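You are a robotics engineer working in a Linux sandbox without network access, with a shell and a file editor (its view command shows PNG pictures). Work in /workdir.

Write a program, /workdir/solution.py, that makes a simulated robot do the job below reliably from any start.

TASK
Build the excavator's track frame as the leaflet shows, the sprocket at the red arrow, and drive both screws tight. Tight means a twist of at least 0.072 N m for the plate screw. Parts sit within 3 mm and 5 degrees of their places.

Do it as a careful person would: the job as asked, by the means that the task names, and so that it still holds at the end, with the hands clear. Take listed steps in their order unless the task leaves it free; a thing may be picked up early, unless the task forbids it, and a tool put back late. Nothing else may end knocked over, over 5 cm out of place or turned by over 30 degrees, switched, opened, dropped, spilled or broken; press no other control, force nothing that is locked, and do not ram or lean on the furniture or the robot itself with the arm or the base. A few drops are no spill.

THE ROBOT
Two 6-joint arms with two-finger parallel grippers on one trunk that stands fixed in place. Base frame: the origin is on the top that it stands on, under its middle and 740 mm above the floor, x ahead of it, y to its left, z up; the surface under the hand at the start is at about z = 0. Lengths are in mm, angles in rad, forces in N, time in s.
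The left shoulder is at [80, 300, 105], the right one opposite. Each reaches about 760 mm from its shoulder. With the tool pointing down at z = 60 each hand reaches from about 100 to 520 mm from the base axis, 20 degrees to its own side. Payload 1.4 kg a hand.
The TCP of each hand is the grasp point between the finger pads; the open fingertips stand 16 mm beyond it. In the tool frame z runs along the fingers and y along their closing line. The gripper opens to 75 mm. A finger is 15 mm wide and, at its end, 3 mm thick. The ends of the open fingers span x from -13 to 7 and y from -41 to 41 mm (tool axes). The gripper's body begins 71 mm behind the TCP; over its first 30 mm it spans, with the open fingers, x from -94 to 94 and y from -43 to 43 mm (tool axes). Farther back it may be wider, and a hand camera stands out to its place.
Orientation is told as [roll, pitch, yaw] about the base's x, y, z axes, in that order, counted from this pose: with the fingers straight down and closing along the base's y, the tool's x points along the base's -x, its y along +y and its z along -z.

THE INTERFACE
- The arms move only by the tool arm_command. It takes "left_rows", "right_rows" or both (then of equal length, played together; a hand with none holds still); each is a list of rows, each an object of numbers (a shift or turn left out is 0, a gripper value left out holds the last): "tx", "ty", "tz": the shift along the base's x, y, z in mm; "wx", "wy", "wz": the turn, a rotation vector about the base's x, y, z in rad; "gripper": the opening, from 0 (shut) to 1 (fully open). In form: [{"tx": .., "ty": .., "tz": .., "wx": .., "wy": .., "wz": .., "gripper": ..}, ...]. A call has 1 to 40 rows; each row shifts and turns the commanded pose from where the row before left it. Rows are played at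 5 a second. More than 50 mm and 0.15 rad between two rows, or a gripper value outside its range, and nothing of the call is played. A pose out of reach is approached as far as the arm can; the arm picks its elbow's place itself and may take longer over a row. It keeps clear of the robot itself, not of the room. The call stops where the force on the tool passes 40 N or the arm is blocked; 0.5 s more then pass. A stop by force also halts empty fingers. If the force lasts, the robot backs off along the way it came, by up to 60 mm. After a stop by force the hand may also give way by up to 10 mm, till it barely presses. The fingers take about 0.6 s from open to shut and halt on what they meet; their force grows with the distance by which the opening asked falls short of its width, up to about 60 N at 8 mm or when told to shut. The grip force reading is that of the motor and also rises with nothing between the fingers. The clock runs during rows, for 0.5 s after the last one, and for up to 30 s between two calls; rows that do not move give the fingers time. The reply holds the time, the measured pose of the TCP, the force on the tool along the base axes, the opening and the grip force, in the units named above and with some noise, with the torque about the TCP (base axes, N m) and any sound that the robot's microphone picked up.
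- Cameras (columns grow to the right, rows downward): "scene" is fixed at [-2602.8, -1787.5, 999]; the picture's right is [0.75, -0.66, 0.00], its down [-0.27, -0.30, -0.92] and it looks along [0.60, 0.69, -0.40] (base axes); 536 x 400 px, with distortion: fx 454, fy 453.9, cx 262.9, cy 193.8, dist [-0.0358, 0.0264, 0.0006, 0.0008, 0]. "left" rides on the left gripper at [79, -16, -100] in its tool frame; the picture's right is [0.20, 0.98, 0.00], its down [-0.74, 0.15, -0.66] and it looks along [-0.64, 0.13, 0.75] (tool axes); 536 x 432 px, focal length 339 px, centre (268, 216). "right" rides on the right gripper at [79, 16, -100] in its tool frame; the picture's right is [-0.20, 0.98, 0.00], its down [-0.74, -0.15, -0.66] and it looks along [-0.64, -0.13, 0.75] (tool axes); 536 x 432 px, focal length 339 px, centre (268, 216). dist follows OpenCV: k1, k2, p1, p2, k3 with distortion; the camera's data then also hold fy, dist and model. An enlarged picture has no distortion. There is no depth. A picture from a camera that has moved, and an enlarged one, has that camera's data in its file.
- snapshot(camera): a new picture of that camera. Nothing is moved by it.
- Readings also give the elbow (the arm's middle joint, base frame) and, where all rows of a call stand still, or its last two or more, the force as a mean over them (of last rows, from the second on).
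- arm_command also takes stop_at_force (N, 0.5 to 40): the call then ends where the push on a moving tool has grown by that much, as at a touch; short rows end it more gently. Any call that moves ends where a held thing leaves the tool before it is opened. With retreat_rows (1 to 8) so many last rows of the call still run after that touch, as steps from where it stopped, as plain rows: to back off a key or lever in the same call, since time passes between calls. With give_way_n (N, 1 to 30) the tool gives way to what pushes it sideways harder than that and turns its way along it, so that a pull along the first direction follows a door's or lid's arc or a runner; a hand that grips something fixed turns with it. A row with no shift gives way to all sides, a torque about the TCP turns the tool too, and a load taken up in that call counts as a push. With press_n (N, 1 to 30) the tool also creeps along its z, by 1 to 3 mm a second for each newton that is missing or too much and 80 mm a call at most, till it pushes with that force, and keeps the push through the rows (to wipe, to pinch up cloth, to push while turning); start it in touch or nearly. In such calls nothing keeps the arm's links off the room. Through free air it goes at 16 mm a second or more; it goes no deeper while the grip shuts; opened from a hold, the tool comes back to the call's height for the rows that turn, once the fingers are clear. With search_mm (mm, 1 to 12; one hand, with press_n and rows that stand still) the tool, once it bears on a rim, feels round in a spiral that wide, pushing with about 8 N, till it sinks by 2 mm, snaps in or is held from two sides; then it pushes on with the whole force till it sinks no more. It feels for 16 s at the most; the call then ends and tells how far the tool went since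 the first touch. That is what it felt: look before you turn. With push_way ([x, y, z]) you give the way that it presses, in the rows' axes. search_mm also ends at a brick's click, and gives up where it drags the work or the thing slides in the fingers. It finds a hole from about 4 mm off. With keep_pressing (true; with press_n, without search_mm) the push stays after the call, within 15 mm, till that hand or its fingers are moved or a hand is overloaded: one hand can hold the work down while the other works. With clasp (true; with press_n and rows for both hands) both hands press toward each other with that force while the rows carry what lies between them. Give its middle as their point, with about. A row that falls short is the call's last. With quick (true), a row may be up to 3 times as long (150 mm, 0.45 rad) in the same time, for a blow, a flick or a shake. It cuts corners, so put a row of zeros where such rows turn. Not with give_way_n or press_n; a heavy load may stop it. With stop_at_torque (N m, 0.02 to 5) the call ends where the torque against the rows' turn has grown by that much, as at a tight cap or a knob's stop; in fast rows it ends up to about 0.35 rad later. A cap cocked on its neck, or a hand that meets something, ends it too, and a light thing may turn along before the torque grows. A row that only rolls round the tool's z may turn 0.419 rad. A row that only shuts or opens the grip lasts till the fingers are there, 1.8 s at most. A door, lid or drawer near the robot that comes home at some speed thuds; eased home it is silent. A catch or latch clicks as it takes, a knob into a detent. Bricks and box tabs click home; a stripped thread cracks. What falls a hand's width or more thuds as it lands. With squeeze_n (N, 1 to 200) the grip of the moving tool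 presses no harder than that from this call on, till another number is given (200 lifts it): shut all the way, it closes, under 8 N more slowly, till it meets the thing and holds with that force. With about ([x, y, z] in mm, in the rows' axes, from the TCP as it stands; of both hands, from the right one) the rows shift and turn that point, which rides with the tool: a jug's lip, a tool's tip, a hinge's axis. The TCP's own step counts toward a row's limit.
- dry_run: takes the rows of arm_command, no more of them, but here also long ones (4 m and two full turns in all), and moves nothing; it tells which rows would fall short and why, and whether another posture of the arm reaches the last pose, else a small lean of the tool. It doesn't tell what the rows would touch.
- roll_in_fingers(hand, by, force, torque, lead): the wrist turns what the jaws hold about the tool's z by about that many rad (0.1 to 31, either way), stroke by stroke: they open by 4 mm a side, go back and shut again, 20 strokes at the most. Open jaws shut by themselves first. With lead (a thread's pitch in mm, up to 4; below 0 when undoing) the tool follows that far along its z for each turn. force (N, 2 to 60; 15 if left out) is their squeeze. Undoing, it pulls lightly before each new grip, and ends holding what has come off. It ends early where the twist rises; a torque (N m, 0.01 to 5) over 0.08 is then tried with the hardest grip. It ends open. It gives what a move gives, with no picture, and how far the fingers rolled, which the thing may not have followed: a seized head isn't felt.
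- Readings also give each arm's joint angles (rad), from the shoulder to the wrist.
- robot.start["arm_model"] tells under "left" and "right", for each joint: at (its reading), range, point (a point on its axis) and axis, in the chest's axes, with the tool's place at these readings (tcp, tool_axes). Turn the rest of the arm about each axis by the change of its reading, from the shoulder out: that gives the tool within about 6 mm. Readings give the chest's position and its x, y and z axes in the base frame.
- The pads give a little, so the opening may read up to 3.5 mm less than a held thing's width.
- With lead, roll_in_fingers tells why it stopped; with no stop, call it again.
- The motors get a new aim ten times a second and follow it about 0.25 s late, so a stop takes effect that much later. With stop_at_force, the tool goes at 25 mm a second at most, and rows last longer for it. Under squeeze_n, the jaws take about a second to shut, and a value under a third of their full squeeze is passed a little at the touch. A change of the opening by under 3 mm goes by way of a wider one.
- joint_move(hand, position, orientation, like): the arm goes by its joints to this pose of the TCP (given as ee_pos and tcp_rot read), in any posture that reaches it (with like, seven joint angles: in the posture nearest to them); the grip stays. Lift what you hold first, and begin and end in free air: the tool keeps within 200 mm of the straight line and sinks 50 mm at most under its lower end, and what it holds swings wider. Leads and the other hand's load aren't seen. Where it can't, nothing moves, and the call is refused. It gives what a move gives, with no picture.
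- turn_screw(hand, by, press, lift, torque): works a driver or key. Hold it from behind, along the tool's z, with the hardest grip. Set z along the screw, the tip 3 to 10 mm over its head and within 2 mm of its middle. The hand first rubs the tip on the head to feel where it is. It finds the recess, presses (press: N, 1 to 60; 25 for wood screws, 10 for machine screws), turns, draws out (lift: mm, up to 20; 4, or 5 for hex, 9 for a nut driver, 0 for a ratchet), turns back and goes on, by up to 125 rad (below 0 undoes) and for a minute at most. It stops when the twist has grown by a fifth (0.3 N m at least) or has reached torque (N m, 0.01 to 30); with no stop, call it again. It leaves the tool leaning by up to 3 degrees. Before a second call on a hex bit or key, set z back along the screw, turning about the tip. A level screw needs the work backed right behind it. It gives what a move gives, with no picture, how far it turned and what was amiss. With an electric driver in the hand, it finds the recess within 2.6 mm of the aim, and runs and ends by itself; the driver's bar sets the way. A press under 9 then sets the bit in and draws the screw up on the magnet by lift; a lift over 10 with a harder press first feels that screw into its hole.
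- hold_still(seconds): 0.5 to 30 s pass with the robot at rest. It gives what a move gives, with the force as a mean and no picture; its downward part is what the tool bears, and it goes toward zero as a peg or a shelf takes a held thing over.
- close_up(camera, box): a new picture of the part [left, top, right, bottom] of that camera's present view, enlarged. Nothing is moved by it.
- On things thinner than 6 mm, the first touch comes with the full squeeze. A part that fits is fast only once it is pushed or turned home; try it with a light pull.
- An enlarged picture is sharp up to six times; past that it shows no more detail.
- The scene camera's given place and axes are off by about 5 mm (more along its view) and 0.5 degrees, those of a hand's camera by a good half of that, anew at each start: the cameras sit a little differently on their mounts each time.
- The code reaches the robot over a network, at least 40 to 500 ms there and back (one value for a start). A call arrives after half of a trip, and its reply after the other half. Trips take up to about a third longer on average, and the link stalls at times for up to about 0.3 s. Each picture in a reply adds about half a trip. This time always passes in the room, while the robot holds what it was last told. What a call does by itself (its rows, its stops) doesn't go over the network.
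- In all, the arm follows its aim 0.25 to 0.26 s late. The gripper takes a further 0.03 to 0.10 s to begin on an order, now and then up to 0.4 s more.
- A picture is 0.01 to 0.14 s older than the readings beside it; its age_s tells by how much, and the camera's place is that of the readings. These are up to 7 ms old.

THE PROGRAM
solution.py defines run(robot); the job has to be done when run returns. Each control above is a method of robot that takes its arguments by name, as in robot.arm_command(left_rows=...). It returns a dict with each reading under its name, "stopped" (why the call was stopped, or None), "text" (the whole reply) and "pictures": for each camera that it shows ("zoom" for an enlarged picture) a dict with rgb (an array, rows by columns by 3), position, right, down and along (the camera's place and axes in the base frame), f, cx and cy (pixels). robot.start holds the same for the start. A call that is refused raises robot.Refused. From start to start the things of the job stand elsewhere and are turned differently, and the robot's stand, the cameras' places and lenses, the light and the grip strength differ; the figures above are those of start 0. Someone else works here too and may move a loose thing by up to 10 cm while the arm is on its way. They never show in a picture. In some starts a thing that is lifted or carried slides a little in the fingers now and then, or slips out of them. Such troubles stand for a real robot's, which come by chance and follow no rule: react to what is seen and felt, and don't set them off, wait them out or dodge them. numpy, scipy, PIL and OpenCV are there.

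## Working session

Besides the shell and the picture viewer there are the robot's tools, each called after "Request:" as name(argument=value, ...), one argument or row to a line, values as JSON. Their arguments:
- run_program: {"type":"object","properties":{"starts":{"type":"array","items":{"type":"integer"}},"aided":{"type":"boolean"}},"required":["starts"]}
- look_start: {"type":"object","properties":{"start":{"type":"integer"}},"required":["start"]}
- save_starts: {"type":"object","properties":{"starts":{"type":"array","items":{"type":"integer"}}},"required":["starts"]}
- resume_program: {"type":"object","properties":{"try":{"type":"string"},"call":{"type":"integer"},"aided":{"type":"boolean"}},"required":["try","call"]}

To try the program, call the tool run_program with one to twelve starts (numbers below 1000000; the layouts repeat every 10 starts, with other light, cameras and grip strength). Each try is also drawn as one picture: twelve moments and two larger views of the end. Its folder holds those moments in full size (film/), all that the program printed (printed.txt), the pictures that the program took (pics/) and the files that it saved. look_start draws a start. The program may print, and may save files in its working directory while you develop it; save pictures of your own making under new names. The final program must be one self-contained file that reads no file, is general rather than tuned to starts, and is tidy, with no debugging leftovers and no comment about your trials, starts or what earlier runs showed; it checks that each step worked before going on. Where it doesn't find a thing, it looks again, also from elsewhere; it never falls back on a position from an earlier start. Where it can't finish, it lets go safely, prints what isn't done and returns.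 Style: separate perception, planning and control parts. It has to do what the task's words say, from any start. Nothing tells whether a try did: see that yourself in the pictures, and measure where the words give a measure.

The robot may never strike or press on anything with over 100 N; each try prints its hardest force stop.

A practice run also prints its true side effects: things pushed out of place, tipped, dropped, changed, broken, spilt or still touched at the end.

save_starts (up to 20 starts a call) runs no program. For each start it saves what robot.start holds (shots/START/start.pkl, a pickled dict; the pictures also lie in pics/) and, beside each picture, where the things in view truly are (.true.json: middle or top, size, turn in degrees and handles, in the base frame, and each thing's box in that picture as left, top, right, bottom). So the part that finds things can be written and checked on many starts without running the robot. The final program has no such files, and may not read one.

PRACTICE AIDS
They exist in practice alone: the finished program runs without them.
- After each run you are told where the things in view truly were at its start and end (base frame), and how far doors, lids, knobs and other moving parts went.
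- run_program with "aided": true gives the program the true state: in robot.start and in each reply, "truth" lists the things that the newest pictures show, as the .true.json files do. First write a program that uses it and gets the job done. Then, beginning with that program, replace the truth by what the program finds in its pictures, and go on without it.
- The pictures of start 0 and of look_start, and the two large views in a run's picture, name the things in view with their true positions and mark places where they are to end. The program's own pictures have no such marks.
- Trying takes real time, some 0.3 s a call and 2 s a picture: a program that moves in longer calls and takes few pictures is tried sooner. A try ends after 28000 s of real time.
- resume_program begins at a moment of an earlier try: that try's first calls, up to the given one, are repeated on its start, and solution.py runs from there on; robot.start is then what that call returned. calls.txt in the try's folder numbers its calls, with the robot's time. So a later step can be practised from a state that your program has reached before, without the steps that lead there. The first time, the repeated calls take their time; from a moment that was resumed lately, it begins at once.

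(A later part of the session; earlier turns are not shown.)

```bash
cd /workdir; cat src/d_fit.py src/e_scene.py
```

```text
from b_shapes import *
from c_arm import *
# ======================================================================================================
# Perception: fitting the known shapes to pictures
# ======================================================================================================

PICTURE_SIZE = np.array([536, 432])


class View:
    """A picture from a hand's camera, with what is needed to tell where that camera really was."""

    def __init__(self, picture, arm, q, opening):
        self.rgb = picture["rgb"]
        self.f = picture["f"]
        self.centre = np.array([picture["cx"], picture["cy"]]) - 0.5
        self.arm, self.opening = arm, opening
        self.posture = arm.posture(q)
        self.reading = read_camera(picture) @ inverse(arm.given_mount)
        lab = cv2.cvtColor(self.rgb.astype(np.float32) / 255, cv2.COLOR_RGB2Lab) * np.float32([1, 1.3, 1.3])
        self.lab = cv2.GaussianBlur(lab, (0, 0), 0.7)
        self.gripper = gripper_solids(round(opening))
        self.update()

    def update(self):
        """Places the camera by the arm's present calibration."""
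        self.tool = self.arm.real(self.posture, self.reading)
        self.camera = self.tool @ self.arm.camera_on_tool
        self.eye = self.camera[:3, 3]

    def pixels(self, points):
        local = (np.asarray(points, float) - self.eye) @ self.camera[:3, :3]
        return local[..., :2] / np.maximum(local[..., 2:], 1.0) * self.f + self.centre

    def rays(self, pixels):
        flat = (np.asarray(pixels, float) - self.centre) / self.f
        return unit(np.concatenate([flat, np.ones_like(flat[..., :1])], -1) @ self.camera[:3, :3].T)

    def on_level(self, pixels, z):
        rays = self.rays(pixels)
        return self.eye + rays * (z - self.eye[2]) / np.minimum(rays[..., 2:], -1e-3)

    def in_picture(self, pixels, border=3):
        return np.all((pixels > border) & (pixels < np.array(self.rgb.shape[1::-1]) - 1 - border), -1)

    def in_sight(self, points, others=(), margin=0.7):
        """Which points lie in the picture, hidden neither by the gripper nor by the other (shape, pose) things."""
        seen = self.in_picture(self.pixels(points))
        for solids, place in [(self.gripper, self.tool)] + [(shape.solids, place) for shape, place in others]:
            back = inverse(place)
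            seen &= unhidden(apply(back, points), apply(back, self.eye), solids, margin)
        return seen

    def outline(self, shape, place, others=()):
        """The shape's edge points as seen here: their places in the room and the picture, and their normals."""
        edges = shape.edges(apply(inverse(place), self.eye))
        points, tangents = apply(place, edges[:, :3]), edges[:, 3:] @ place[:3, :3].T
        if shape is not FINGERTIPS:
            seen = self.in_sight(points, others)
            points, tangents = points[seen], tangents[seen]
        pixels = self.pixels(points)
        return points, pixels, unit(self.pixels(points + 0.1 * tangents) - pixels)[:, ::-1] * (1, -1)

    def edge_peaks(self, pixels, normals, reach):
        """Along each normal: the offsets of the colour steps, and their strengths."""
        offsets = np.arange(-reach - 2, reach + 3)
        tangents = normals[:, ::-1] * (1, -1)
        grid = (pixels[:, None, None] + normals[:, None, None] * offsets[:, None, None]
                + tangents[:, None, None] * np.array([-1.3, 0, 1.3])[:, None])
        colours = cv2.remap(self.lab, grid.reshape(len(pixels), -1, 2).astype(np.float32), None, cv2.INTER_LINEAR,
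                            borderMode=cv2.BORDER_REPLICATE).reshape(len(pixels), len(offsets), 3, 3).mean(2)
        slope = np.linalg.norm(colours[:, 2:] - colours[:, :-2], axis=2) / 2
        before, at, after = slope[:, :-2], slope[:, 1:-1], slope[:, 2:]
        peak = (at >= before) & (at > after) & (at > 0.6)
        between = (before - after) / np.minimum(2 * (before - 2 * at + after), -1e-9)
        return offsets[2:-2] + np.where(peak, between, 0), np.where(peak, at, 0)

    @cached_property
    def edge_field(self):
        """Edge strength and direction at each pixel, as the two parts of a doubled angle."""
        lab = cv2.GaussianBlur(self.lab, (0, 0), 0.8)
        gx, gy = cv2.Sobel(lab, -1, 1, 0) / 8, cv2.Sobel(lab, -1, 0, 1) / 8
        xx, yy, xy = (gx * gx).sum(2), (gy * gy).sum(2), (gx * gy).sum(2)
        gain = 1 / (xx + yy + 1.5 ** 2)
        return [cv2.GaussianBlur(part * gain, (0, 0), 1.0) for part in (xx - yy, 2 * xy)]

    def match(self, pixels, normals, reach):
        """How well these edge points meet the picture's edges at each shift of up to reach pixels."""
        size = 2 * reach + 1
        pixels = pixels.round().astype(int)
        corner = pixels.min(0)
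        span = pixels.max(0) - corner + 1
        total = np.zeros((size, size), np.float32)
        weights = (normals[:, 0] ** 2 - normals[:, 1] ** 2, 2 * normals[:, 0] * normals[:, 1])
        for part, weight in zip(self.edge_field, weights):
            kernel = np.zeros(span[::-1], np.float32)
            np.add.at(kernel, tuple((pixels - corner).T[::-1]), weight)
            window = cv2.warpAffine(part, np.float32([[1, 0, reach - corner[0]], [0, 1, reach - corner[1]]]),
                                    tuple(int(n) for n in span + size - 1), flags=cv2.INTER_NEAREST)
            total += cv2.matchTemplate(window, kernel, cv2.TM_CCORR)
        return total / len(pixels)


@dataclass
class Fit:
    pose: np.ndarray
    share: float = 0.0
    count: int = 0
    information: np.ndarray = None

    @property
    def good(self):
        return self.share > 0.55 and self.count > 20


def search(view, shape, guess, reach, turns=(0.0,), scales=(1.0,), others=(), level=False):
    """The pose within reach (mm) of the guess at which the shape's edges best meet the picture's.

    The guess is swung about the camera, or with level it slides over the table; it is tried at each turn about
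    the line of sight (the upright, with level) and at each scale.
    """
    points = view.outline(shape, guess, others)[0]
    if len(points) < 10:
        return guess, 0.0
    middle = points.mean(0)
    sight = middle - view.eye
    reach = int(np.ceil(reach * view.f / norm(sight)))
    best = (guess, -1.0)
    for angle, scale in itertools.product(turns, scales):
        centre = view.eye + sight / scale
        tried = shifted(turned_about(middle, turn((UP if level else unit(sight)) * angle)) @ guess, centre - middle)
        points, pixels, normals = view.outline(shape, tried, others)
        if len(points) < 10:
            continue
        scores = view.match(pixels, normals, reach)
        row, column = np.unravel_index(scores.argmax(), scores.shape)
        if scores[row, column] > best[1]:
            pixel = view.pixels(centre) + (column - reach, row - reach)
            move = (pose(view.on_level(pixel, centre[2]) - centre) if level
                    else turned_about(view.eye, turn_between(unit(sight), view.rays(pixel))))
            best = (move @ tried, float(scores[row, column]))
    return best


def refine(views, shape, guess, spread, others=(), widths=(4, 2.5, 1.5, 1, 0.8), expected=None):
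    """Draws the shape's edges onto those in the pictures.

    spread tells how far (shifts and turns along the room's axes) the pose may lie from the expected one.
    """
    expected = guess if expected is None else expected
    prior = np.diag(1 / np.square(spread)) if np.ndim(spread) == 1 else np.linalg.inv(spread)
    place = guess
    for width in widths:
        rows, misses, strengths = [], [], []
        for view in views:
            points, pixels, normals = view.outline(shape, place, others)
            if not len(points):
                continue
            offsets, strength = view.edge_peaks(pixels, normals, int(2.5 * width) + 1)
            liking = np.sqrt(np.minimum(strength, 10)) * np.exp(-offsets ** 2 / (2 * (1.5 * width) ** 2))
            chosen = np.arange(len(points)), liking.argmax(1)
            local = (points - view.eye) @ view.camera[:3, :3]
            pull = np.column_stack([normals, -(normals * local[:, :2]).sum(1) / local[:, 2]])
            pull = (pull * view.f / local[:, 2:]) @ view.camera[:3, :3].T
            rows.append(np.hstack([pull, np.cross(points - place[:3, 3], pull)]))
            misses.append(offsets[chosen])
            strengths.append(strength[chosen])
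        if not rows:
            return Fit(guess, information=prior)
        jacobian, miss, strength = np.vstack(rows), np.concatenate(misses), np.concatenate(strengths)
        away, step = difference(place, expected), np.zeros(6)
        for _ in range(5):
            weight = np.minimum(strength, 3) / 3 / (1 + ((miss - jacobian @ step) / (0.7 * width + 0.3)) ** 2) ** 2
            information = jacobian.T @ (jacobian * weight[:, None])
            step = np.linalg.solve(information + prior, jacobian.T @ (weight * miss) - prior @ away)
        place = nudged(place, step)
    met = (np.abs(miss - jacobian @ step) < 1.2) & (strength > 0)
    return Fit(place, float(met.mean()), int(met.sum()), information)


def fit_sheet_freely(view, shape, guess, others=()):
    """The pose of the frame or the plate in a picture of an arm whose calibration can't be trusted yet."""
    spread = [20] * 3 + [0.1] * 3
    guess = search(view, shape, guess, 10 + 0.16 * norm(guess[:3, 3] - view.eye), np.radians(np.arange(-9, 10, 1.5)),
                   (0.9, 0.95, 1, 1.05, 1.1), others)[0]
    guess = refine([view], shape, guess, spread, others, (5, 3, 2, 1.2)).pose
    guess = search(view, shape, guess, 6, np.radians([-1, 0, 1]), (0.98, 1, 1.02), others)[0]
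    return refine([view], shape, guess, spread, others, (3, 2, 1.2, 0.8, 0.8))


def fit_lying(views, shape, guess, reach, turns, others=()):
    """The pose of a thing that rests level near the guess, searched in the first picture and refined in all."""
    guess = search(views[0], shape, guess, reach, turns, others=others, level=True)[0]
    return refine(views, shape, guess, [5, 5, 1.0, 0.006, 0.006, 0.1], others)


def fit_held(view, shape, guess, others=()):
    """The pose of a part between the fingers, where it may have slid or swung about their closing line."""
    across = view.tool[:3, 1]
    spread = np.zeros((6, 6))
    spread[:3, :3] = 2.0 ** 2 * np.eye(3) - (2.0 ** 2 - 0.5 ** 2) * np.outer(across, across)
    spread[3:, 3:] = 0.02 ** 2 * np.eye(3) + 0.04 ** 2 * np.outer(across, across) + np.outer(guess[:3, 2], guess[:3, 2])
    best = None
    for swing in (0, -0.15, 0.15, -0.3, 0.3):
        swung = turned_about(apply(guess, UP * shape.height * 0.7), turn(across * swing)) @ guess
        found = search(view, shape, swung, 5, others=others)[0]
        fit = refine([view], shape, found, spread, others, (5, 3.5, 2.5, 1.5, 1, 0.8), pose(found[:3, 3], swung[:3, :3]))
        if best is None or fit.share > best.share + 0.03:
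            best = fit
        if best.share > 0.8:
            break
    return best


def fit_on_pin(view, shape, seat, heights, others=()):
    """The pose of a part on a pin or in a hole, where it may be stuck at about one of these heights over its seat."""
    fits = []
    for height in heights:
        guess = shifted(seat, height * UP)
        found = search(view, shape, guess, 2.5, shape.turns, others=others, level=True)[0]
        free = refine([view], shape, found, [1, 1, 3, 0.05, 0.05, 1], others).pose
        on_axis = pose(guess[:3, 3], found[:3, :3])
        fits.append(refine([view], shape, free, [0.4, 0.4, 3, 0.02, 0.02, 1], others, (1.2, 0.8, 0.8), on_axis))
        if fits[-1].share > 0.8:
            break
    return max(fits, key=lambda fit: fit.share)


def camera_mount(view):
    """The camera's pose on the tool, as a picture of the open fingertips shows it."""
    guess = search(view, FINGERTIPS, view.tool, 10, np.radians([-1, 0, 1]), np.arange(0.92, 1.09, 0.02))[0]
    fit = refine([view], FINGERTIPS, guess, [10] * 3 + [0.006] * 3, widths=(2, 1.2, 0.8, 0.8))
    return shifted(view.arm.mount, FINGERTIP - apply(inverse(view.tool) @ fit.pose, FINGERTIP))


class Sighting:
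    """A thing's pose relative to the camera of one picture, and how sure that is."""

    def __init__(self, view, thing, fit):
        self.view, self.thing = view, thing
        self.relative = inverse(view.camera) @ fit.pose
        centre, size = fit.pose[:3, 3], thing.shape.radius
        lever = np.eye(6)
        lever[:3, 3:] = np.cross(centre - apply(view.tool, (0, 0, -130)), np.eye(3)).T
        play = lever @ np.diag(np.square([0.25] * 3 + [0.002] * 3)) @ lever.T
        depth = np.r_[(centre - view.eye) * 0.15 / size, 0, 0, 0]
        lean = np.diag(np.square([0, 0, 0] + [0.4 / size] * 3))
        noise = np.linalg.inv(fit.information + 1e-4 * np.eye(6)) + play + np.outer(depth, depth) + lean
        self.whiten = np.linalg.inv(np.linalg.cholesky(noise))


def learn(arm, sightings, unmeasured):
    """Calibrates the arm by its sightings, and with it measures where the unmeasured things lie on their levels.

    Returns for each sighting how many standard deviations of it stay unexplained.
    """
    count, level_moves = len(arm.errors), np.eye(6)[:, [0, 1, 5]]
    prior = np.diag(np.r_[1 / arm.ERROR_SPREAD ** 2, [1e-6] * 3 * len(unmeasured)])
    for attempt in range(7):
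        normal, gradient, unexplained = prior.copy(), prior[:, :count] @ (arm.USUAL_ERRORS - arm.errors), []
        for sighting in sightings:
            view = sighting.view
            view.update()
            seen = view.camera @ sighting.relative
            miss = sighting.whiten @ difference(sighting.thing.pose, seen)
            jacobian = sighting.whiten @ np.hstack([arm.sensitivity(view.posture, view.tool, seen[:3, 3])]
                                                   + [-level_moves * (thing is sighting.thing) for thing in unmeasured])
            unexplained.append(norm(miss) / 6 ** 0.5)
            weight = 1 / (1 + (unexplained[-1] / 2.5) ** 2) if attempt > 1 else 1.0
            normal += weight * jacobian.T @ jacobian
            gradient += weight * jacobian.T @ miss
        step = np.linalg.solve(normal, gradient)
        arm.errors = arm.errors + step[:count]
        for thing, move in zip(unmeasured, step[count:].reshape(-1, 3)):
            thing.pose = nudged(thing.pose, level_moves @ move)
    arm.certainty = np.linalg.inv(np.linalg.inv(normal)[:count, :count])
    return np.array(unexplained)
from d_fit import *
# ======================================================================================================
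# Perception: what stands on the table
# ======================================================================================================

WORK_MIDDLE = np.array([150.0, -150.0, 0.0])
MAP_CELL = 4.0
MAP = np.dstack([*np.meshgrid(np.arange(-300, 900, MAP_CELL), np.arange(-900, 900, MAP_CELL)), np.zeros((450, 300))])


def disc(diameter):
    size = int(diameter) // 2 * 2 + 1
    return cv2.getStructuringElement(cv2.MORPH_ELLIPSE, (size, size))


def morph(mask, operation, diameter):
    return cv2.morphologyEx(mask.astype(np.uint8), operation, disc(diameter)) > 0


def log_colours(rgb):
    """Per pixel the logarithms of green, of red over green and of blue over green."""
    logs = np.log(cv2.GaussianBlur(rgb.astype(np.float32), (0, 0), 1.0) + 6)
    return np.dstack([logs[..., 1], logs[..., 0] - logs[..., 1], logs[..., 2] - logs[..., 1]])


def sample(view, image, points):
    """The image's values where the view shows these points; zero outside of it."""
    pixels = view.pixels(points).astype(np.float32)
    values = cv2.remap(image.astype(np.float32), pixels.reshape(-1, pixels.shape[-2], 2), None, cv2.INTER_NEAREST)
    return values.reshape(pixels.shape[:-1] + image.shape[2:])


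def covered(view, hulls, margin=0):
    """The pixels that these convex sets of points cover, and those up to margin pixels around them."""
    mask = np.zeros(view.rgb.shape[:2], np.uint8)
    for points in hulls:
        ahead = points[(points - view.eye) @ view.camera[:3, 2] > 20]
        if len(ahead) > 2:
            cv2.fillConvexPoly(mask, cv2.convexHull(view.pixels(ahead).round().astype(np.int32)), 1)
    return morph(mask, cv2.MORPH_DILATE, 2 * margin + 1)


def behind_gripper(view):
    return covered(view, [apply(view.tool, solid.corners) for solid in view.gripper], view.f / 60)


class TableColour:
    """The green of the table's top as one camera shows it."""

    def __init__(self, views):
        colours = np.vstack([log_colours(view.rgb)[~behind_gripper(view) & (view.rgb.max(2) < 250)][::7] for view in views])
        colours = colours[(colours[:, 1] + colours[:, 2] / 2 < 0) & (colours[:, 0] > np.median(colours[:, 0]) - 0.4)]
        counts, reds, blues = np.histogram2d(colours[:, 1], colours[:, 2], np.arange(-0.8, 0.6, 0.02))
        row, column = np.unravel_index(cv2.GaussianBlur(counts, (0, 0), 1).argmax(), counts.shape)
        self.green = np.median(colours[np.linalg.norm(colours[:, 1:] - (reds[row], blues[column]), axis=1) < 0.05], 0)

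    def relative(self, view):
        return log_colours(view.rgb) - self.green

    def table(self, view):
        light, red, blue = self.relative(view).transpose(2, 0, 1)
        washed_out = (view.rgb[..., 1] > 250) & (view.rgb[..., 2] > 200) & (self.green[0] > np.log(215))
        return (np.hypot(red, blue) < 0.09) & (light > -0.7) | washed_out

    def wooden(self, view):
        _, red, blue = self.relative(view).transpose(2, 0, 1)
        return (red > 0.15) & (blue < -0.12)

    def pale(self, view):
        """Paper, and the floor beyond the table's edge."""
        light, red, blue = self.relative(view).transpose(2, 0, 1)
        return (light > -0.25) & (red - blue < 0.4)


def find_sheets(view, colour):
    """Frame and side plate, found by their red arrows: (shape, fit) for each that the view shows."""
    relative, table, open_view = colour.relative(view), colour.table(view), ~behind_gripper(view)
    red = relative[..., 1] > np.where(relative[..., 2] > -0.25, 0.45, 0.7)
    _, _, stats, centres = cv2.connectedComponentsWithStats(red.astype(np.uint8))
    inner, outer = sheet_rim(6) * (0.92, 0.7, 1), sheet_rim(6) * (1.1, 1.4, 1)
    found = []
    for area, centre in zip(stats[1:, cv2.CC_STAT_AREA], centres[1:]):
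        area *= (norm(view.on_level(centre, 0) - view.eye) / view.f) ** 2
        if not 100 < area < 700:
            continue
        around = view.on_level(centre, 0) + circle_edge(0, 0, 0, 16, 12)[:, :3]
        yellow = np.median(sample(view, relative[..., 1] - relative[..., 2], around)) > 0.22
        shape, level, face = (PLATE, REST_LEVEL, PLATE_THICKNESS) if yellow else (FRAME, 0.0, SHEET)
        arrow = view.on_level(centre, level + face) - face * UP
        places = [flat_pose(*arrow[:2], yaw, level) @ pose((*-ARROW.mean(0), 0)) for yaw in np.radians(np.arange(0, 360, 3))]
        votes = np.where(table, 1.0, -1.0) * open_view
        inside, outside = (sample(view, votes, np.array([apply(place, ring) for place in places])).mean(1)
                           for ring in (inner, outer))
        best = np.argmax(outside - inside)
        if outside[best] > 0.15 and inside[best] < -0.4:
            fit = fit_sheet_freely(view, shape, places[best])
            if fit.share > 0.6 and fit.count > 80:
                found.append((shape, fit))
    return found


def bulky(mask, scale):
    """What of a mask (scale: mm a pixel) belongs to things far larger than the loose parts."""
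    inner = cv2.distanceTransform(mask.astype(np.uint8), cv2.DIST_L2, 3) * scale > 36
    return mask & (cv2.distanceTransform((~inner).astype(np.uint8), cv2.DIST_L2, 3) * scale < 56)


@dataclass
class Overview:
    """A picture from high above the table, with its camera's table colour and the robot's parts that stand in it."""
    view: View
    colour: TableColour
    robot: list

    def open_to_view(self):
        return ~behind_gripper(self.view) & ~covered(self.view, self.robot, 3)

    def odd_pixels(self, sheets):
        """What differs from the bare table around it, and belongs neither to these hulls nor to anything bulky."""
        view, scale = self.view, self.view.eye[2] / self.view.f
        known = covered(view, sheets, 3 / scale) | ~self.open_to_view()
        table = self.colour.table(view)
        weight = (morph(table, cv2.MORPH_ERODE, 4 / scale) & ~known).astype(np.float32)
        weighted = np.dstack([view.lab * weight[..., None], weight])
        ground = cv2.GaussianBlur(weighted, (0, 0), 5 / scale) + 0.02 * cv2.blur(weighted, (int(80 / scale),) * 2)
        odd = np.linalg.norm(view.lab - ground[..., :3] / (ground[..., 3:] + 1e-6), axis=2) > 9
        large = morph(bulky(~morph(table, cv2.MORPH_OPEN, 5 / scale) & ~known, scale), cv2.MORPH_DILATE, 6 / scale)
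        return morph(odd, cv2.MORPH_CLOSE, 4 / scale) & ~known & ~large


def thickest_spot(view, odd):
    """The middle of the thickest patch of odd pixels and that patch, or None where only specks are left."""
    scale = view.eye[2] / view.f
    depth = cv2.distanceTransform(odd.astype(np.uint8), cv2.DIST_L2, 3) * scale
    row, column = np.unravel_index(depth.argmax(), depth.shape)
    if depth[row, column] < 1.7:
        return None
    rows, columns = np.indices(odd.shape)
    labels = cv2.connectedComponents(odd.astype(np.uint8))[1]
    patch = (labels == labels[row, column]) & (np.hypot(rows - row, columns - column) * scale < 45)
    return np.array([columns[patch].mean(), rows[patch].mean()]), patch


def fit_part(view, shape, pixel, reach, lying=False, level=0.0):
    """The best pose of a part that stands or lies within reach (mm) of what the view shows at that pixel."""
    rest = shifted(shape.lying if lying else pose(), level * UP)
    middle = apply(rest, UP * shape.height / 2)
    guess = shifted(rest, view.on_level(pixel, middle[2]) - middle)
    return fit_lying([view], shape, guess, reach, np.radians(np.arange(0, 360, 12)) if lying else shape.turns)


def identify(view, colour, pixel, reach):
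    """The part that an enlarged picture shows near that pixel, on the table or in the screw block; or None."""
    def located(shape, lying):
        fit = fit_part(view, shape, pixel, reach, lying)
        if fit.share < 0.62 or fit.count < 25:
            return None
        hull, scale = Thing(shape, fit.pose).hull, norm(fit.pose[:3, 3] - view.eye) / view.f
        around = covered(view, [hull], 5 / scale) & ~covered(view, [hull], 1.5 / scale)
        if colour.table(view)[around].mean() > 0.4:
            return shape, fit
        if shape is SCREW and not lying and colour.pale(view)[around].mean() < 0.3:
            return shape, fit_part(view, shape, view.pixels(hull.mean(0)), 4, level=BLOCK_LEVEL)
        return None

    for lying in (False, True):
        found = list(filter(None, (located(shape, lying) for shape in PARTS if shape.rests_on or not lying)))
        if found:
            shape, fit = max(found, key=lambda item: item[1].count * item[1].share ** 2)
            return Thing(shape, fit.pose)
    return None


class TableMap:
    """Where the table has been seen bare, where the air has been seen through at a screwdriver's height, and the rest."""

    def __init__(self):
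        self.bare, self.airy = np.zeros((2, *MAP.shape[:2]), bool)
        self.times_seen, self.times_pale = np.zeros((2, *MAP.shape[:2]))

    def add(self, overview):
        view, colour, clear = overview.view, overview.colour, overview.open_to_view()
        table = colour.table(view)
        self.bare |= sample(view, clear & morph(table, cv2.MORPH_OPEN, view.f / 100), MAP) > 0
        low = morph(clear & morph(table | colour.wooden(view), cv2.MORPH_CLOSE, view.f / 80), cv2.MORPH_ERODE, view.f / 40)
        self.airy |= sample(view, low, np.array([MAP + level * UP for level in (115, 140, 165)])).any(0)
        self.times_seen += sample(view, clear, MAP)
        self.times_pale += sample(view, clear & colour.pale(view), MAP)

    @staticmethod
    def at(cells, points):
        index = ((np.asarray(points)[..., :2] - MAP[0, 0, :2]) / MAP_CELL).round().astype(int)
        index = np.clip(index, 0, np.array(cells.shape[::-1]) - 1)
        return cells[index[..., 1], index[..., 0]]

    def clutter(self, known):
        """Upright columns (x, y, radius, top) that fill what stands on the table apart from the known hulls.

        Small things are low; bulky ones are as tall as the tool block or its drivers or, if pale, slope like the leaflet.
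        """
        free = np.zeros(self.bare.shape, np.uint8)
        for hull in known:
            cv2.fillConvexPoly(free, cv2.convexHull(((hull - MAP[0, 0])[:, :2] / MAP_CELL).round().astype(np.int32)), 1)
        free = self.bare | morph(free, cv2.MORPH_DILATE, 24 / MAP_CELL)
        unseen, paleness = self.times_seen == 0, self.times_pale / np.maximum(self.times_seen, 1)
        taken = morph(~unseen & ~free, cv2.MORPH_OPEN, 3)
        pale = cv2.blur(paleness * taken, (21, 21)) > 0.3 * cv2.blur(1.0 * taken, (21, 21))
        tall, sloping = bulky(taken, MAP_CELL) & ~pale, bulky(taken | unseen, MAP_CELL) & taken & pale
        drivers = tall & morph(tall & ~self.airy, cv2.MORPH_DILATE, 3)
        points = MAP[::3, ::3][(taken | unseen)[::3, ::3]]
        toward_robot = points[:, None] - unit(points - WORK_MIDDLE)[:, None] * np.arange(0, 200, MAP_CELL)[:, None]
        behind_edge = np.cumsum(self.at(free, toward_robot), axis=1) == 0
        on_slope = (self.at(sloping, toward_robot) & behind_edge).any(1) & ~behind_edge[:, -1]
        tops = np.select([self.at(drivers, points), self.at(tall, points), on_slope, self.at(taken & ~sloping, points)],
                         [230, 72, 1.4 * MAP_CELL * behind_edge.sum(1), 19])
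        return np.column_stack([points[:, :2], np.full(len(points), 8.0), tops])[tops > 0]
```

```bash
cd /workdir; cat src/f_plan.py
```

```text
from e_scene import *
# ======================================================================================================
# Planning: room for the arm, its ways, its grasps and the places to look from
# ======================================================================================================

TRAVEL_LEVEL = 75.0
ROOMY, REACH = 35.0, 680.0
BEST_MERIT, FAIR_MERIT, POOR_MERIT, TILT_COST, RELAY_COST = 21.0, 6.0, -8.0, 14.0, 5.0
LEEWAYS = (1.0, 6.0, 12.0)
TILTS = (0, 0.15, -0.15, 0.3, -0.3, 0.45, -0.45, 0.6, -0.6, 0.75)
TILTS_AT_FALLEN = (0.7, 0.6, 0.8)
COARSE_TILTS = (0, 0.3, -0.3, 0.6, -0.6)
SIDES = np.radians(np.arange(-120, 121, 15))
PLATE_OPENING, SCREW_OPENING = 72.0, 17.0
FOLDED = np.array([0.0, -0.3, 1.5, 1.48, np.pi / 2, 0.0])
TUCKED = np.array([0.0, -0.36, 2.19, 1.31, np.pi / 2, 0.0])
PARKED = FOLDED + (-0.8, 0, 0, 0, 0, 0)
NEAR_OVERLOOKS = [np.array([azimuth, -0.3, 1.5, 1.48, 0.965, 1.9]) for azimuth in (-1.6, -1.05, -0.5, 0.05, 0.55, 1.0)]
FAR_OVERLOOKS = ([np.array([azimuth, -0.3, 1.5, 1.1, 0.965, 1.9]) for azimuth in (0.3, -0.3, -0.9)]
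                 + [np.array([azimuth, -0.3, 1.5, 1.48, 2.18, -1.9]) for azimuth in (-0.9, -0.3, 0.3)])
MAST = [(0, 0, 50, 105)] + [(0.35 * (130 - top), 0, 26, top) for top in range(160, 640, 60)]
ARM_BASE = np.array([(0, 0, 45, 130)] + [(0, y, 41, 55) for y in np.linspace(-62, 62, 9)])
FINGER_BALLS = np.array([(-3.5, 1.7, 14, 2), (3, 1.7, 14, 2), (-13, 2.3, 6, 2.5), (-4, 2.3, 6, 2.5), (3, 2.3, 6, 2.5),
                         (-20, 4, -8, 4), (-8, 4, -8, 4), (2, 4, -8, 4), (-24, 8, -24, 9), (-3, 8, -24, 9),
                         (-32, 12, -42, 13), (-7, 12, -42, 13)] + [(x, 12, -62, 14) for x in (-7, -29, -50, -71)])
BODY_BALLS = np.array([(x, y, -81, 16) for x in (-6, -28, -50, -72) for y in (-30, 0, 30)]
                      + [(-68, 0, -100, 20), (-43, 0, -110, 33), (-43, 0, -140, 33), (-43, 0, -170, 36),
                         (10, 5, -125, 14), (35, 9, -121, 14), (60, 13, -117, 14), (85, 16, -110, 20)], float)
LINK_BALLS = [(1, 0.6, 32), (2, 0, 40), (2, 0.25, 32), (2, 0.5, 32), (2, 0.75, 32), (3, 0, 40), (4, 0, 38)]


def finger_balls(opening):
    return np.vstack([(FINGER_BALLS + (0, opening / 2, 0, 0)) * (1, side, 1, 1) for side in (-1, 1)])


def placed_balls(place, balls):
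    return np.column_stack([apply(place, balls[:, :3]), balls[:, 3]])


def balls_at(points, radius):
    return np.column_stack([points, np.full(len(points), radius)])


def arm_balls(arm, q, opening, load=()):
    """Balls (x, y, z, radius) that fill the fingers, the load (given in the tool's frame), the hand and the arm."""
    reading, points, _ = arm.forward(q + arm.errors[arm.OFFSET])
    base = arm.base_error()
    body = BODY_BALLS * (1, np.sign(arm.given_mount[1, 3]), 1, 1)
    hand = np.vstack([finger_balls(opening), np.reshape(load, (-1, 4)), body])
    links = [(*apply(base, points[i] + part * (points[i + 1] - points[i])), radius) for i, part, radius in LINK_BALLS]
    return np.vstack([placed_balls(base @ reading, hand), links])


def load_balls(shape, held):
    """Balls that fill what the hand holds, in the tool's frame."""
    if shape is PLATE:
        return balls_at(apply(held, sheet_rim(25) + 2 * UP), 3.0)
    return [(*apply(held, UP * shape.height / 2), min(np.hypot(shape.radius, shape.height / 2), 20))]


def robot_hulls(postures):
    """Convex sets of points that cover the mast and, for each (arm, q), that arm up to its wrist."""
    cube = Convex.box(*[(-40, 40)] * 3).corners
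    hulls = [Cylinder(58, 0, 110).hull] + [Cylinder(34, top - 65, top, x, y).hull for x, y, _, top in MAST[1:6]]
    for arm, q in postures:
        joints = arm.forward(q)[1]
        hulls += [Convex.box((-44, 44), (-110, 110), (0, 8)).corners + arm.base, Cylinder(48, 0, 140).hull + arm.base,
                  np.vstack([cube + joints[1], cube + joints[2]])]
    return hulls


def gap_to(balls, columns):
    """The least gap between the balls and upright columns (x, y, radius, top), up to 80 mm."""
    low, high = balls[:, :2].min(0) - 200, balls[:, :2].max(0) + 200
    columns = columns[np.all((columns[:, :2] > low) & (columns[:, :2] < high), axis=1)]
    across = np.hypot(balls[:, :1] - columns[:, 0], balls[:, 1:2] - columns[:, 1]) - columns[:, 2]
    above = balls[:, 2:3] - columns[:, 3]
    gaps = np.where((across > 0) & (above > 0), np.hypot(across, above), np.maximum(across, above)) - balls[:, 3:]
    return float(gaps.min(initial=80))


def clearance(balls, columns):
    """The least gap between the balls and the columns or, behind the fingers, the table."""
    large = balls[balls[:, 3] > 12]
    return float((large[:, 2] - large[:, 3]).min(initial=gap_to(balls, columns)))


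def body_columns(arm):
    """The mast and the place of the other arm."""
    return np.array(MAST + [(arm.base[0], -arm.base[1], 115, 400)])


def leeway(arm, postures):
    """How far (mm) the tool may stray before the robot stops it for its own body's sake; it is asked where that is near."""
    for q in postures:
        balls = arm_balls(arm, q, 0)
        if arm.radius(balls[0]) < 270 or gap_to(balls, body_columns(arm)) < 45:
            return arm.leeway(postures[0], postures[-1])
    return LEEWAYS[-1]


def keeps_clear(arm, postures):
    return leeway(arm, postures) >= LEEWAYS[1]


def plan_ways(arm, start, goal, opening, columns, load=()):
    """Lists of joint readings that lead to the goal clear of the columns: the plain and roomy ones first."""
    def room(q):
        """The fingers' place and the arm's gap to other things."""
        balls = arm_balls(arm, q, opening, load)
        return *balls[0, :3], min(clearance(balls, columns), (balls[:, 2] - balls[:, 3]).min() - 15)

    def drawn(q, posture, part):
        return q + part * (posture - q) * (0, 1, 1, 1, 1, 0)

    ways = [[], [drawn((start + goal) / 2, FOLDED, 0.4)]]
    ways += [[drawn(start, posture, part), drawn(goal, posture, part)]
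             for posture, part in ((FOLDED, 0.25), (FOLDED, 0.5), (FOLDED, 1), (TUCKED, 0.5), (TUCKED, 1))]
    ways += [[drawn(q, posture, part) for q in (start, np.r_[azimuth, goal[1:5], roll], goal)]
             for posture, part in ((FOLDED, 0.4), (FOLDED, 1), (TUCKED, 1))
             for azimuth, roll in ((start[0], goal[5]), (goal[0], start[5]), (start[0], 0), (goal[0], 0))]
    ways += [[drawn(start, first, 1), drawn(q, first, 1), drawn(q, second, 1), drawn(goal, second, 1)]
             for first, second, q in ((FOLDED, TUCKED, np.r_[1.0, goal[1:]]), (TUCKED, FOLDED, np.r_[1.0, start[1:]]))]
    ends, cramped = np.array([room(start), room(goal)]), []
    for way in (way + [goal] for way in ways):
        rooms = np.array([room(q) for a, b in zip([start] + way, way)
                          for q in np.linspace(a, b, int(np.abs(b - a).max() / 0.06) + 3)[1:-1]])
        from_ends = np.linalg.norm(rooms[:, None, :3] - ends[:, :3], axis=2)
        wanted = (ends[:, 3] - 0.3 * np.abs(ends[:, 3]) + 0.15 * from_ends).min(1, initial=ROOMY)
        if (spare := (rooms[:, 3] - wanted).min()) > 0:
            yield way
        elif rooms[:, 3].min() > ends[:, 3].min(initial=6) - 4:
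            cramped.append((spare, way))
    yield from (way for _, way in sorted(cramped, key=lambda item: -item[0]))


@dataclass
class Grasp:
    """A pose and opening of the tool at a thing, the joint readings above and at it, its gap to others, and its merit."""
    tool: np.ndarray
    opening: float
    postures: list
    gap: float
    merit: float


def tips_at(point, rotation):
    return pose(np.asarray(point) - rotation @ FINGERTIP, rotation)


def raised_to(tool, level):
    """The tool's pose straight above, with the fingertips at that level."""
    return shifted(tool, (level - apply(tool, FINGERTIP)[2]) * UP)


def above(arm, tool):
    """The joint readings straight above that pose, at the travel level or as near to it as the arm reaches."""
    postures = (arm.solve(raised_to(tool, TRAVEL_LEVEL - less)) for less in range(0, 35, 4))
    return next((q for q in postures if q is not None), None)


def judge_grasp(arm, tool, opening, columns, lift=TRAVEL_LEVEL):
    """The grasp with its merit, or None where the arm can't come straight down to it from the lift level."""
    low = arm.solve(tool)
    high = None if low is None else arm.solve(raised_to(tool, lift), low)
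    if high is None:
        return None
    gap = min(clearance(arm_balls(arm, low + part * (high - low), opening), columns) for part in (0, 0.3, 1))
    slack = min(np.minimum(q - arm.low, arm.high - q).min() for q in (low, high))
    merit = (2 * min(gap, 6) + 0.5 * min(gap, 15) - TILT_COST * (np.pi - lean_of(tool)) - 1.2 * abs(low[5])
             + 10 * min(slack, 0.15) - 12 * sum(np.abs(low - q).max() < 0.3 for q in arm.failed))
    return Grasp(tool, opening, [high, low], gap, merit) if gap > -3 else None


def best_of(options):
    return max(filter(None, options), key=lambda option: option.merit, default=None)


def best_grasp(arm, grasps):
    """The best of these grasps once the leeway that the robot leaves them is counted in, or None."""
    best = None
    for grasp in sorted(filter(None, grasps), key=lambda grasp: -grasp.merit):
        if best and best.merit >= grasp.merit:
            break
        if room := leeway(arm, grasp.postures):
            grasp.merit -= np.interp(room, LEEWAYS, (35, 7, 0))
            best = best_of([best, grasp])
    return best


def plan_grasp(arm, point, tilt, opening, columns):
    """The best grasp at that tilt with the fingertips at that point, or None."""
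    tools = [tips_at(point, hand_rotation(arm.azimuth(point) + side, tilt)) for side in SIDES]
    return best_grasp(arm, [judge_grasp(arm, tool, opening, columns) for tool in tools])


def pick_opening(shape):
    return shape.grip_width + 14


def release_opening(shape):
    return shape.grip_width + 8


def upright_tilt(held):
    """The tilt of the hand at which a part that it holds so stands upright."""
    return float(np.arctan2(-held[0, 2], -held[2, 2]))


def grip_pose(thing, rotation):
    """Where the tool, turned so, takes hold of a standing or a fallen part."""
    shape = thing.shape
    if not thing.lies:
        return tips_at(apply(thing.pose, UP * shape.grip_level), rotation)
    centre = apply(thing.pose, UP * (13.4 if shape is SCREW else shape.height / 2))
    tool = pose(centre - rotation @ (-2.0 * rotation[2, 0], 0, 13), rotation)
    return shifted(tool, max(0.0, 0.8 - apply(tool, [(5, 0, 16), (-5.5, 0, 16), (-15, 0, 6)])[:, 2].min()) * UP)


def top_heading(part):
    """The direction in which the top of a fallen part points."""
    return float(np.arctan2(part[1, 2], part[0, 2]))


def plan_pick(arm, thing, tilt, columns):
    """The best grasp that picks a part up, or None; at a fallen part a positive tilt swings the tips toward its foot."""
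    opening = pick_opening(thing.shape)
    if not thing.lies:
        return plan_grasp(arm, apply(thing.pose, UP * thing.shape.grip_level), tilt, opening, columns)
    rotations = hand_rotation(top_heading(thing.pose), -tilt), hand_rotation(top_heading(thing.pose) + np.pi, tilt)
    return best_grasp(arm, [judge_grasp(arm, grip_pose(thing, rotation), opening, columns) for rotation in rotations])


def plan_put(arm, load, foot, columns, lean=0.0):
    """The best grasp that sets the load with its foot at that point, upright to within lean, or None."""
    tilt = upright_tilt(load.pose)
    tilt -= np.clip(tilt, -lean, lean)
    if abs(tilt) > 0.85:
        return None
    return plan_grasp(arm, foot + load.shape.grip_level * UP, tilt, release_opening(load.shape), columns)


def rating(*merits):
    """The merit of several grasps in a row, in which the worst counts most."""
    return (min(merits) + float(np.mean(merits))) / 2


@dataclass
class Transfer:
    """How an arm takes a part from one place to another."""
    pick: Grasp
    put: Grasp

    @property
    def merit(self):
        return rating(self.pick.merit, self.put.merit)


def plan_transfer(arm, thing, foot, columns_there, columns_here, lean=0.0):
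    """How the arm picks the part up and sets it with its foot at that point, upright to within lean; or None."""
    best = None
    for tilt in TILTS_AT_FALLEN if thing.lies else TILTS:
        if best and best.merit > BEST_MERIT - TILT_COST * abs(tilt):
            break
        pick = plan_pick(arm, thing, tilt, columns_there)
        put = pick and plan_put(arm, Thing(thing.shape, inverse(pick.tool) @ thing.pose), foot, columns_here, lean)
        best = best_of([best, put and Transfer(pick, put)])
    return best


def plan_turning(arm, thing, spot, columns):
    """How the arm lays a fallen part at that spot, turned so that it can be stood up from there; or None."""
    picks = list(filter(None, (plan_pick(arm, thing, tilt, columns) for tilt in COARSE_TILTS)))
    best = None
    for angle in np.radians(np.arange(0, 360, 30)) if picks else ():
        move = shifted(turned_about(thing.middle, turn(UP * angle)), (spot - thing.middle) * (1, 1, 0))
        onward = plan_pick(arm, Thing(thing.shape, move @ thing.pose), TILTS_AT_FALLEN[0], columns)
        for pick in picks if onward else ():
            if put := best_grasp(arm, [judge_grasp(arm, move @ pick.tool, release_opening(thing.shape), columns)]):
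                put.merit = min(put.merit, onward.merit)
                best = best_of([best, Transfer(pick, put)])
    return best


def shoving_ways(thing, columns):
    """The best few free shifts over the table that bring a part to where it has clearly more room."""
    def room(way):
        return sum(gap_to(balls_at([foot + way + level * UP], 0.0), columns) for level in (5, 100))

    def tightest(way):
        return gap_to(balls_at(np.linspace(foot, foot + way, 8) + 5 * UP, thing.column[2]), columns)

    foot = thing.middle * (1, 1, 0)
    ways = [length * heading(angle) for length in (35, 60) for angle in np.radians(np.arange(0, 360, 15))]
    return sorted((way for way in ways if tightest(way) > min(3, tightest(0) - 1) and room(way) > room(0) + 15), key=room)[-14:]


def plan_shove(arm, thing, columns):
    """How the arm's fingertips push a part over the table to where it has more room, or None."""
    radius, shoves = thing.column[2], []
    for way, side, tilt in itertools.product(shoving_ways(thing, columns), SIDES, COARSE_TILTS):
        tool = tips_at((*thing.middle[:2], 4.5), hand_rotation(arm.azimuth(thing.middle) + side, tilt))
        for back in np.arange(radius, radius + 24, 1.5):
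            behind = shifted(tool, -back * unit(way))
            if gap_to(placed_balls(behind, finger_balls(radius)), np.array([thing.column])) > 3:
                ends = [judge_grasp(arm, shifted(behind, part * way), radius, columns) for part in (0, 1.1)]
                if all(ends):
                    ends[0].merit += 0.1 * norm(way) - 0.6 * (back - radius)
                    shoves.append(Transfer(*ends))
                break
    shoves.sort(key=lambda shove: -shove.merit)
    return next((shove for shove in shoves if all(keeps_clear(arm, end.postures) for end in (shove.pick, shove.put))), None)


def plan_plate_hold(arm, plate, seat, columns):
    """The tool's pose on the side plate in which the arm can both lift it and lay it on its seat, or None."""
    options = []
    for along, end, tilt in itertools.product((0, -46, 46), (0, np.pi), (0, 0.15, -0.15, 0.3, -0.3)):
        edges = apply(plate, [(along, side * PLATE_WIDTH / 2, 0) for side in (-1, 1)])
        tips = (*edges.mean(0)[:2], max(edges[:, 2].min() - 2, 1) + 5 * abs(tilt))
        hold = inverse(plate) @ tips_at(tips, hand_rotation(yaw_of(plate) + end, tilt))
        pair = [judge_grasp(arm, place @ hold, PLATE_OPENING, columns, place[2, 3] + 30) for place in (plate, seat)]
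        if all(pair):
            options.append((sum(grasp.merit for grasp in pair) - 0.4 * abs(along), hold, pair))
    options.sort(key=lambda option: -option[0])
    return next((hold for _, hold, pair in options if all(keeps_clear(arm, grasp.postures) for grasp in pair)), None)


def plan_stroke(arm, point, columns):
    """The first and the last yaw of the longest clockwise turn of the upright hand about this point, up to 3.3 rad."""
    def free(yaw):
        grasp = judge_grasp(arm, tips_at(point, hand_rotation(yaw)), SCREW_OPENING, columns, point[2] + 18)
        return bool(grasp) and grasp.gap > -1 and keeps_clear(arm, grasp.postures)

    yaws = arm.azimuth(point) + 0.15 * np.arange(13, -14, -1)
    longest = max((list(run) for is_free, run in itertools.groupby(yaws, free) if is_free), key=len, default=[0.0])
    spare = max(0, len(longest) - 22) // 2
    return longest[spare], longest[-1 - spare]


def aimed_at(arm, point, rotation, distance, rise=0.3):
    """The tool's pose that has the point at that distance, in the part of the picture that the fingers leave free."""
    camera = pose(rotation=rotation) @ arm.mount
    return pose(point - camera[:3, 3] - distance * unit(camera[:3, 2] - rise * camera[:3, 1]), rotation)


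def plan_views(arm, points, columns, margin, distances=(170, 230, 320), lowest=TRAVEL_LEVEL):
    """Joint readings from which the camera looks at one of the points with room to spare, from many sides."""
    views = []
    turns = itertools.product(np.radians([0, -35, 35, -70, 70, -105, 105]), (0, 0.25, 0.5, -0.3), (0, -0.45, 0.45))
    for index, ((yaw, tilt, roll), distance) in enumerate(itertools.product(turns, distances)):
        point = points[index % len(points)]
        rotation = hand_rotation(arm.azimuth(point) + yaw, tilt) @ turn((roll, 0, 0))
        tool = aimed_at(arm, point, rotation, distance)
        q = arm.solve(tool, margin=0.06) if apply(tool, FINGERTIP)[2] > lowest else None
        if q is not None and clearance(arm_balls(arm, q, 0), columns) > margin:
            eye = apply(tool, arm.mount[:3, 3])
            if clearance(balls_at(np.linspace(point, eye, 12)[3:], 20.0), columns) > -10:
                views.append((q, point))
    return views


def most_telling(arm, views, work, count):
    """The few of these (q, point) views of one thing that best pin the tool down in the working postures."""
    size = len(arm.errors)

    def lesson(q, point):
        tool = arm.real_at(q)
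        distance = norm(apply(tool, arm.mount[:3, 3]) - point)
        rows = np.hstack([arm.sensitivity(arm.posture(q), tool, point), -np.eye(6)[:, [0, 1, 5]]])
        rows /= np.r_[[0.003 * distance] * 3, [0.005] * 3][:, None]
        return rows.T @ rows

    def concern(q):
        tool = arm.real_at(q)
        rows = arm.sensitivity(arm.posture(q), tool, tool[:3, 3])[2:5] * np.array([[1], [150], [150]])
        return np.pad(rows.T @ rows, (0, 3))

    lessons, concerns = [lesson(*view) for view in views], sum(concern(q) for q in work)
    certainty, chosen = np.pad(arm.certainty, (0, 3)) + 1e-6 * np.eye(size + 3), []
    left = set(range(len(views)))
    while left and len(chosen) < count:
        best = min(left, key=lambda i: np.trace(np.linalg.solve(certainty + lessons[i], concerns)))
        left.remove(best)
        if keeps_clear(arm, [views[best][0]]):
            certainty = certainty + lessons[best]
            chosen.append(views[best])
    return sorted(chosen, key=lambda view: view[0][5])


def working_postures(arm):
    """A spread of the postures in which the arm picks things up."""
    tools = [tips_at(arm.base + radius * heading(azimuth) + 10 * UP, hand_rotation(azimuth + yaw, tilt))
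             for azimuth in arm.sense * np.array([-0.6, 0.3, 1.2])
             for radius, tilt in ((170, 0), (300, 0), (420, 0), (500, 0.35)) for yaw in (-1, 0, 1)]
    return [q for q in map(arm.solve, tools) if q is not None]
```

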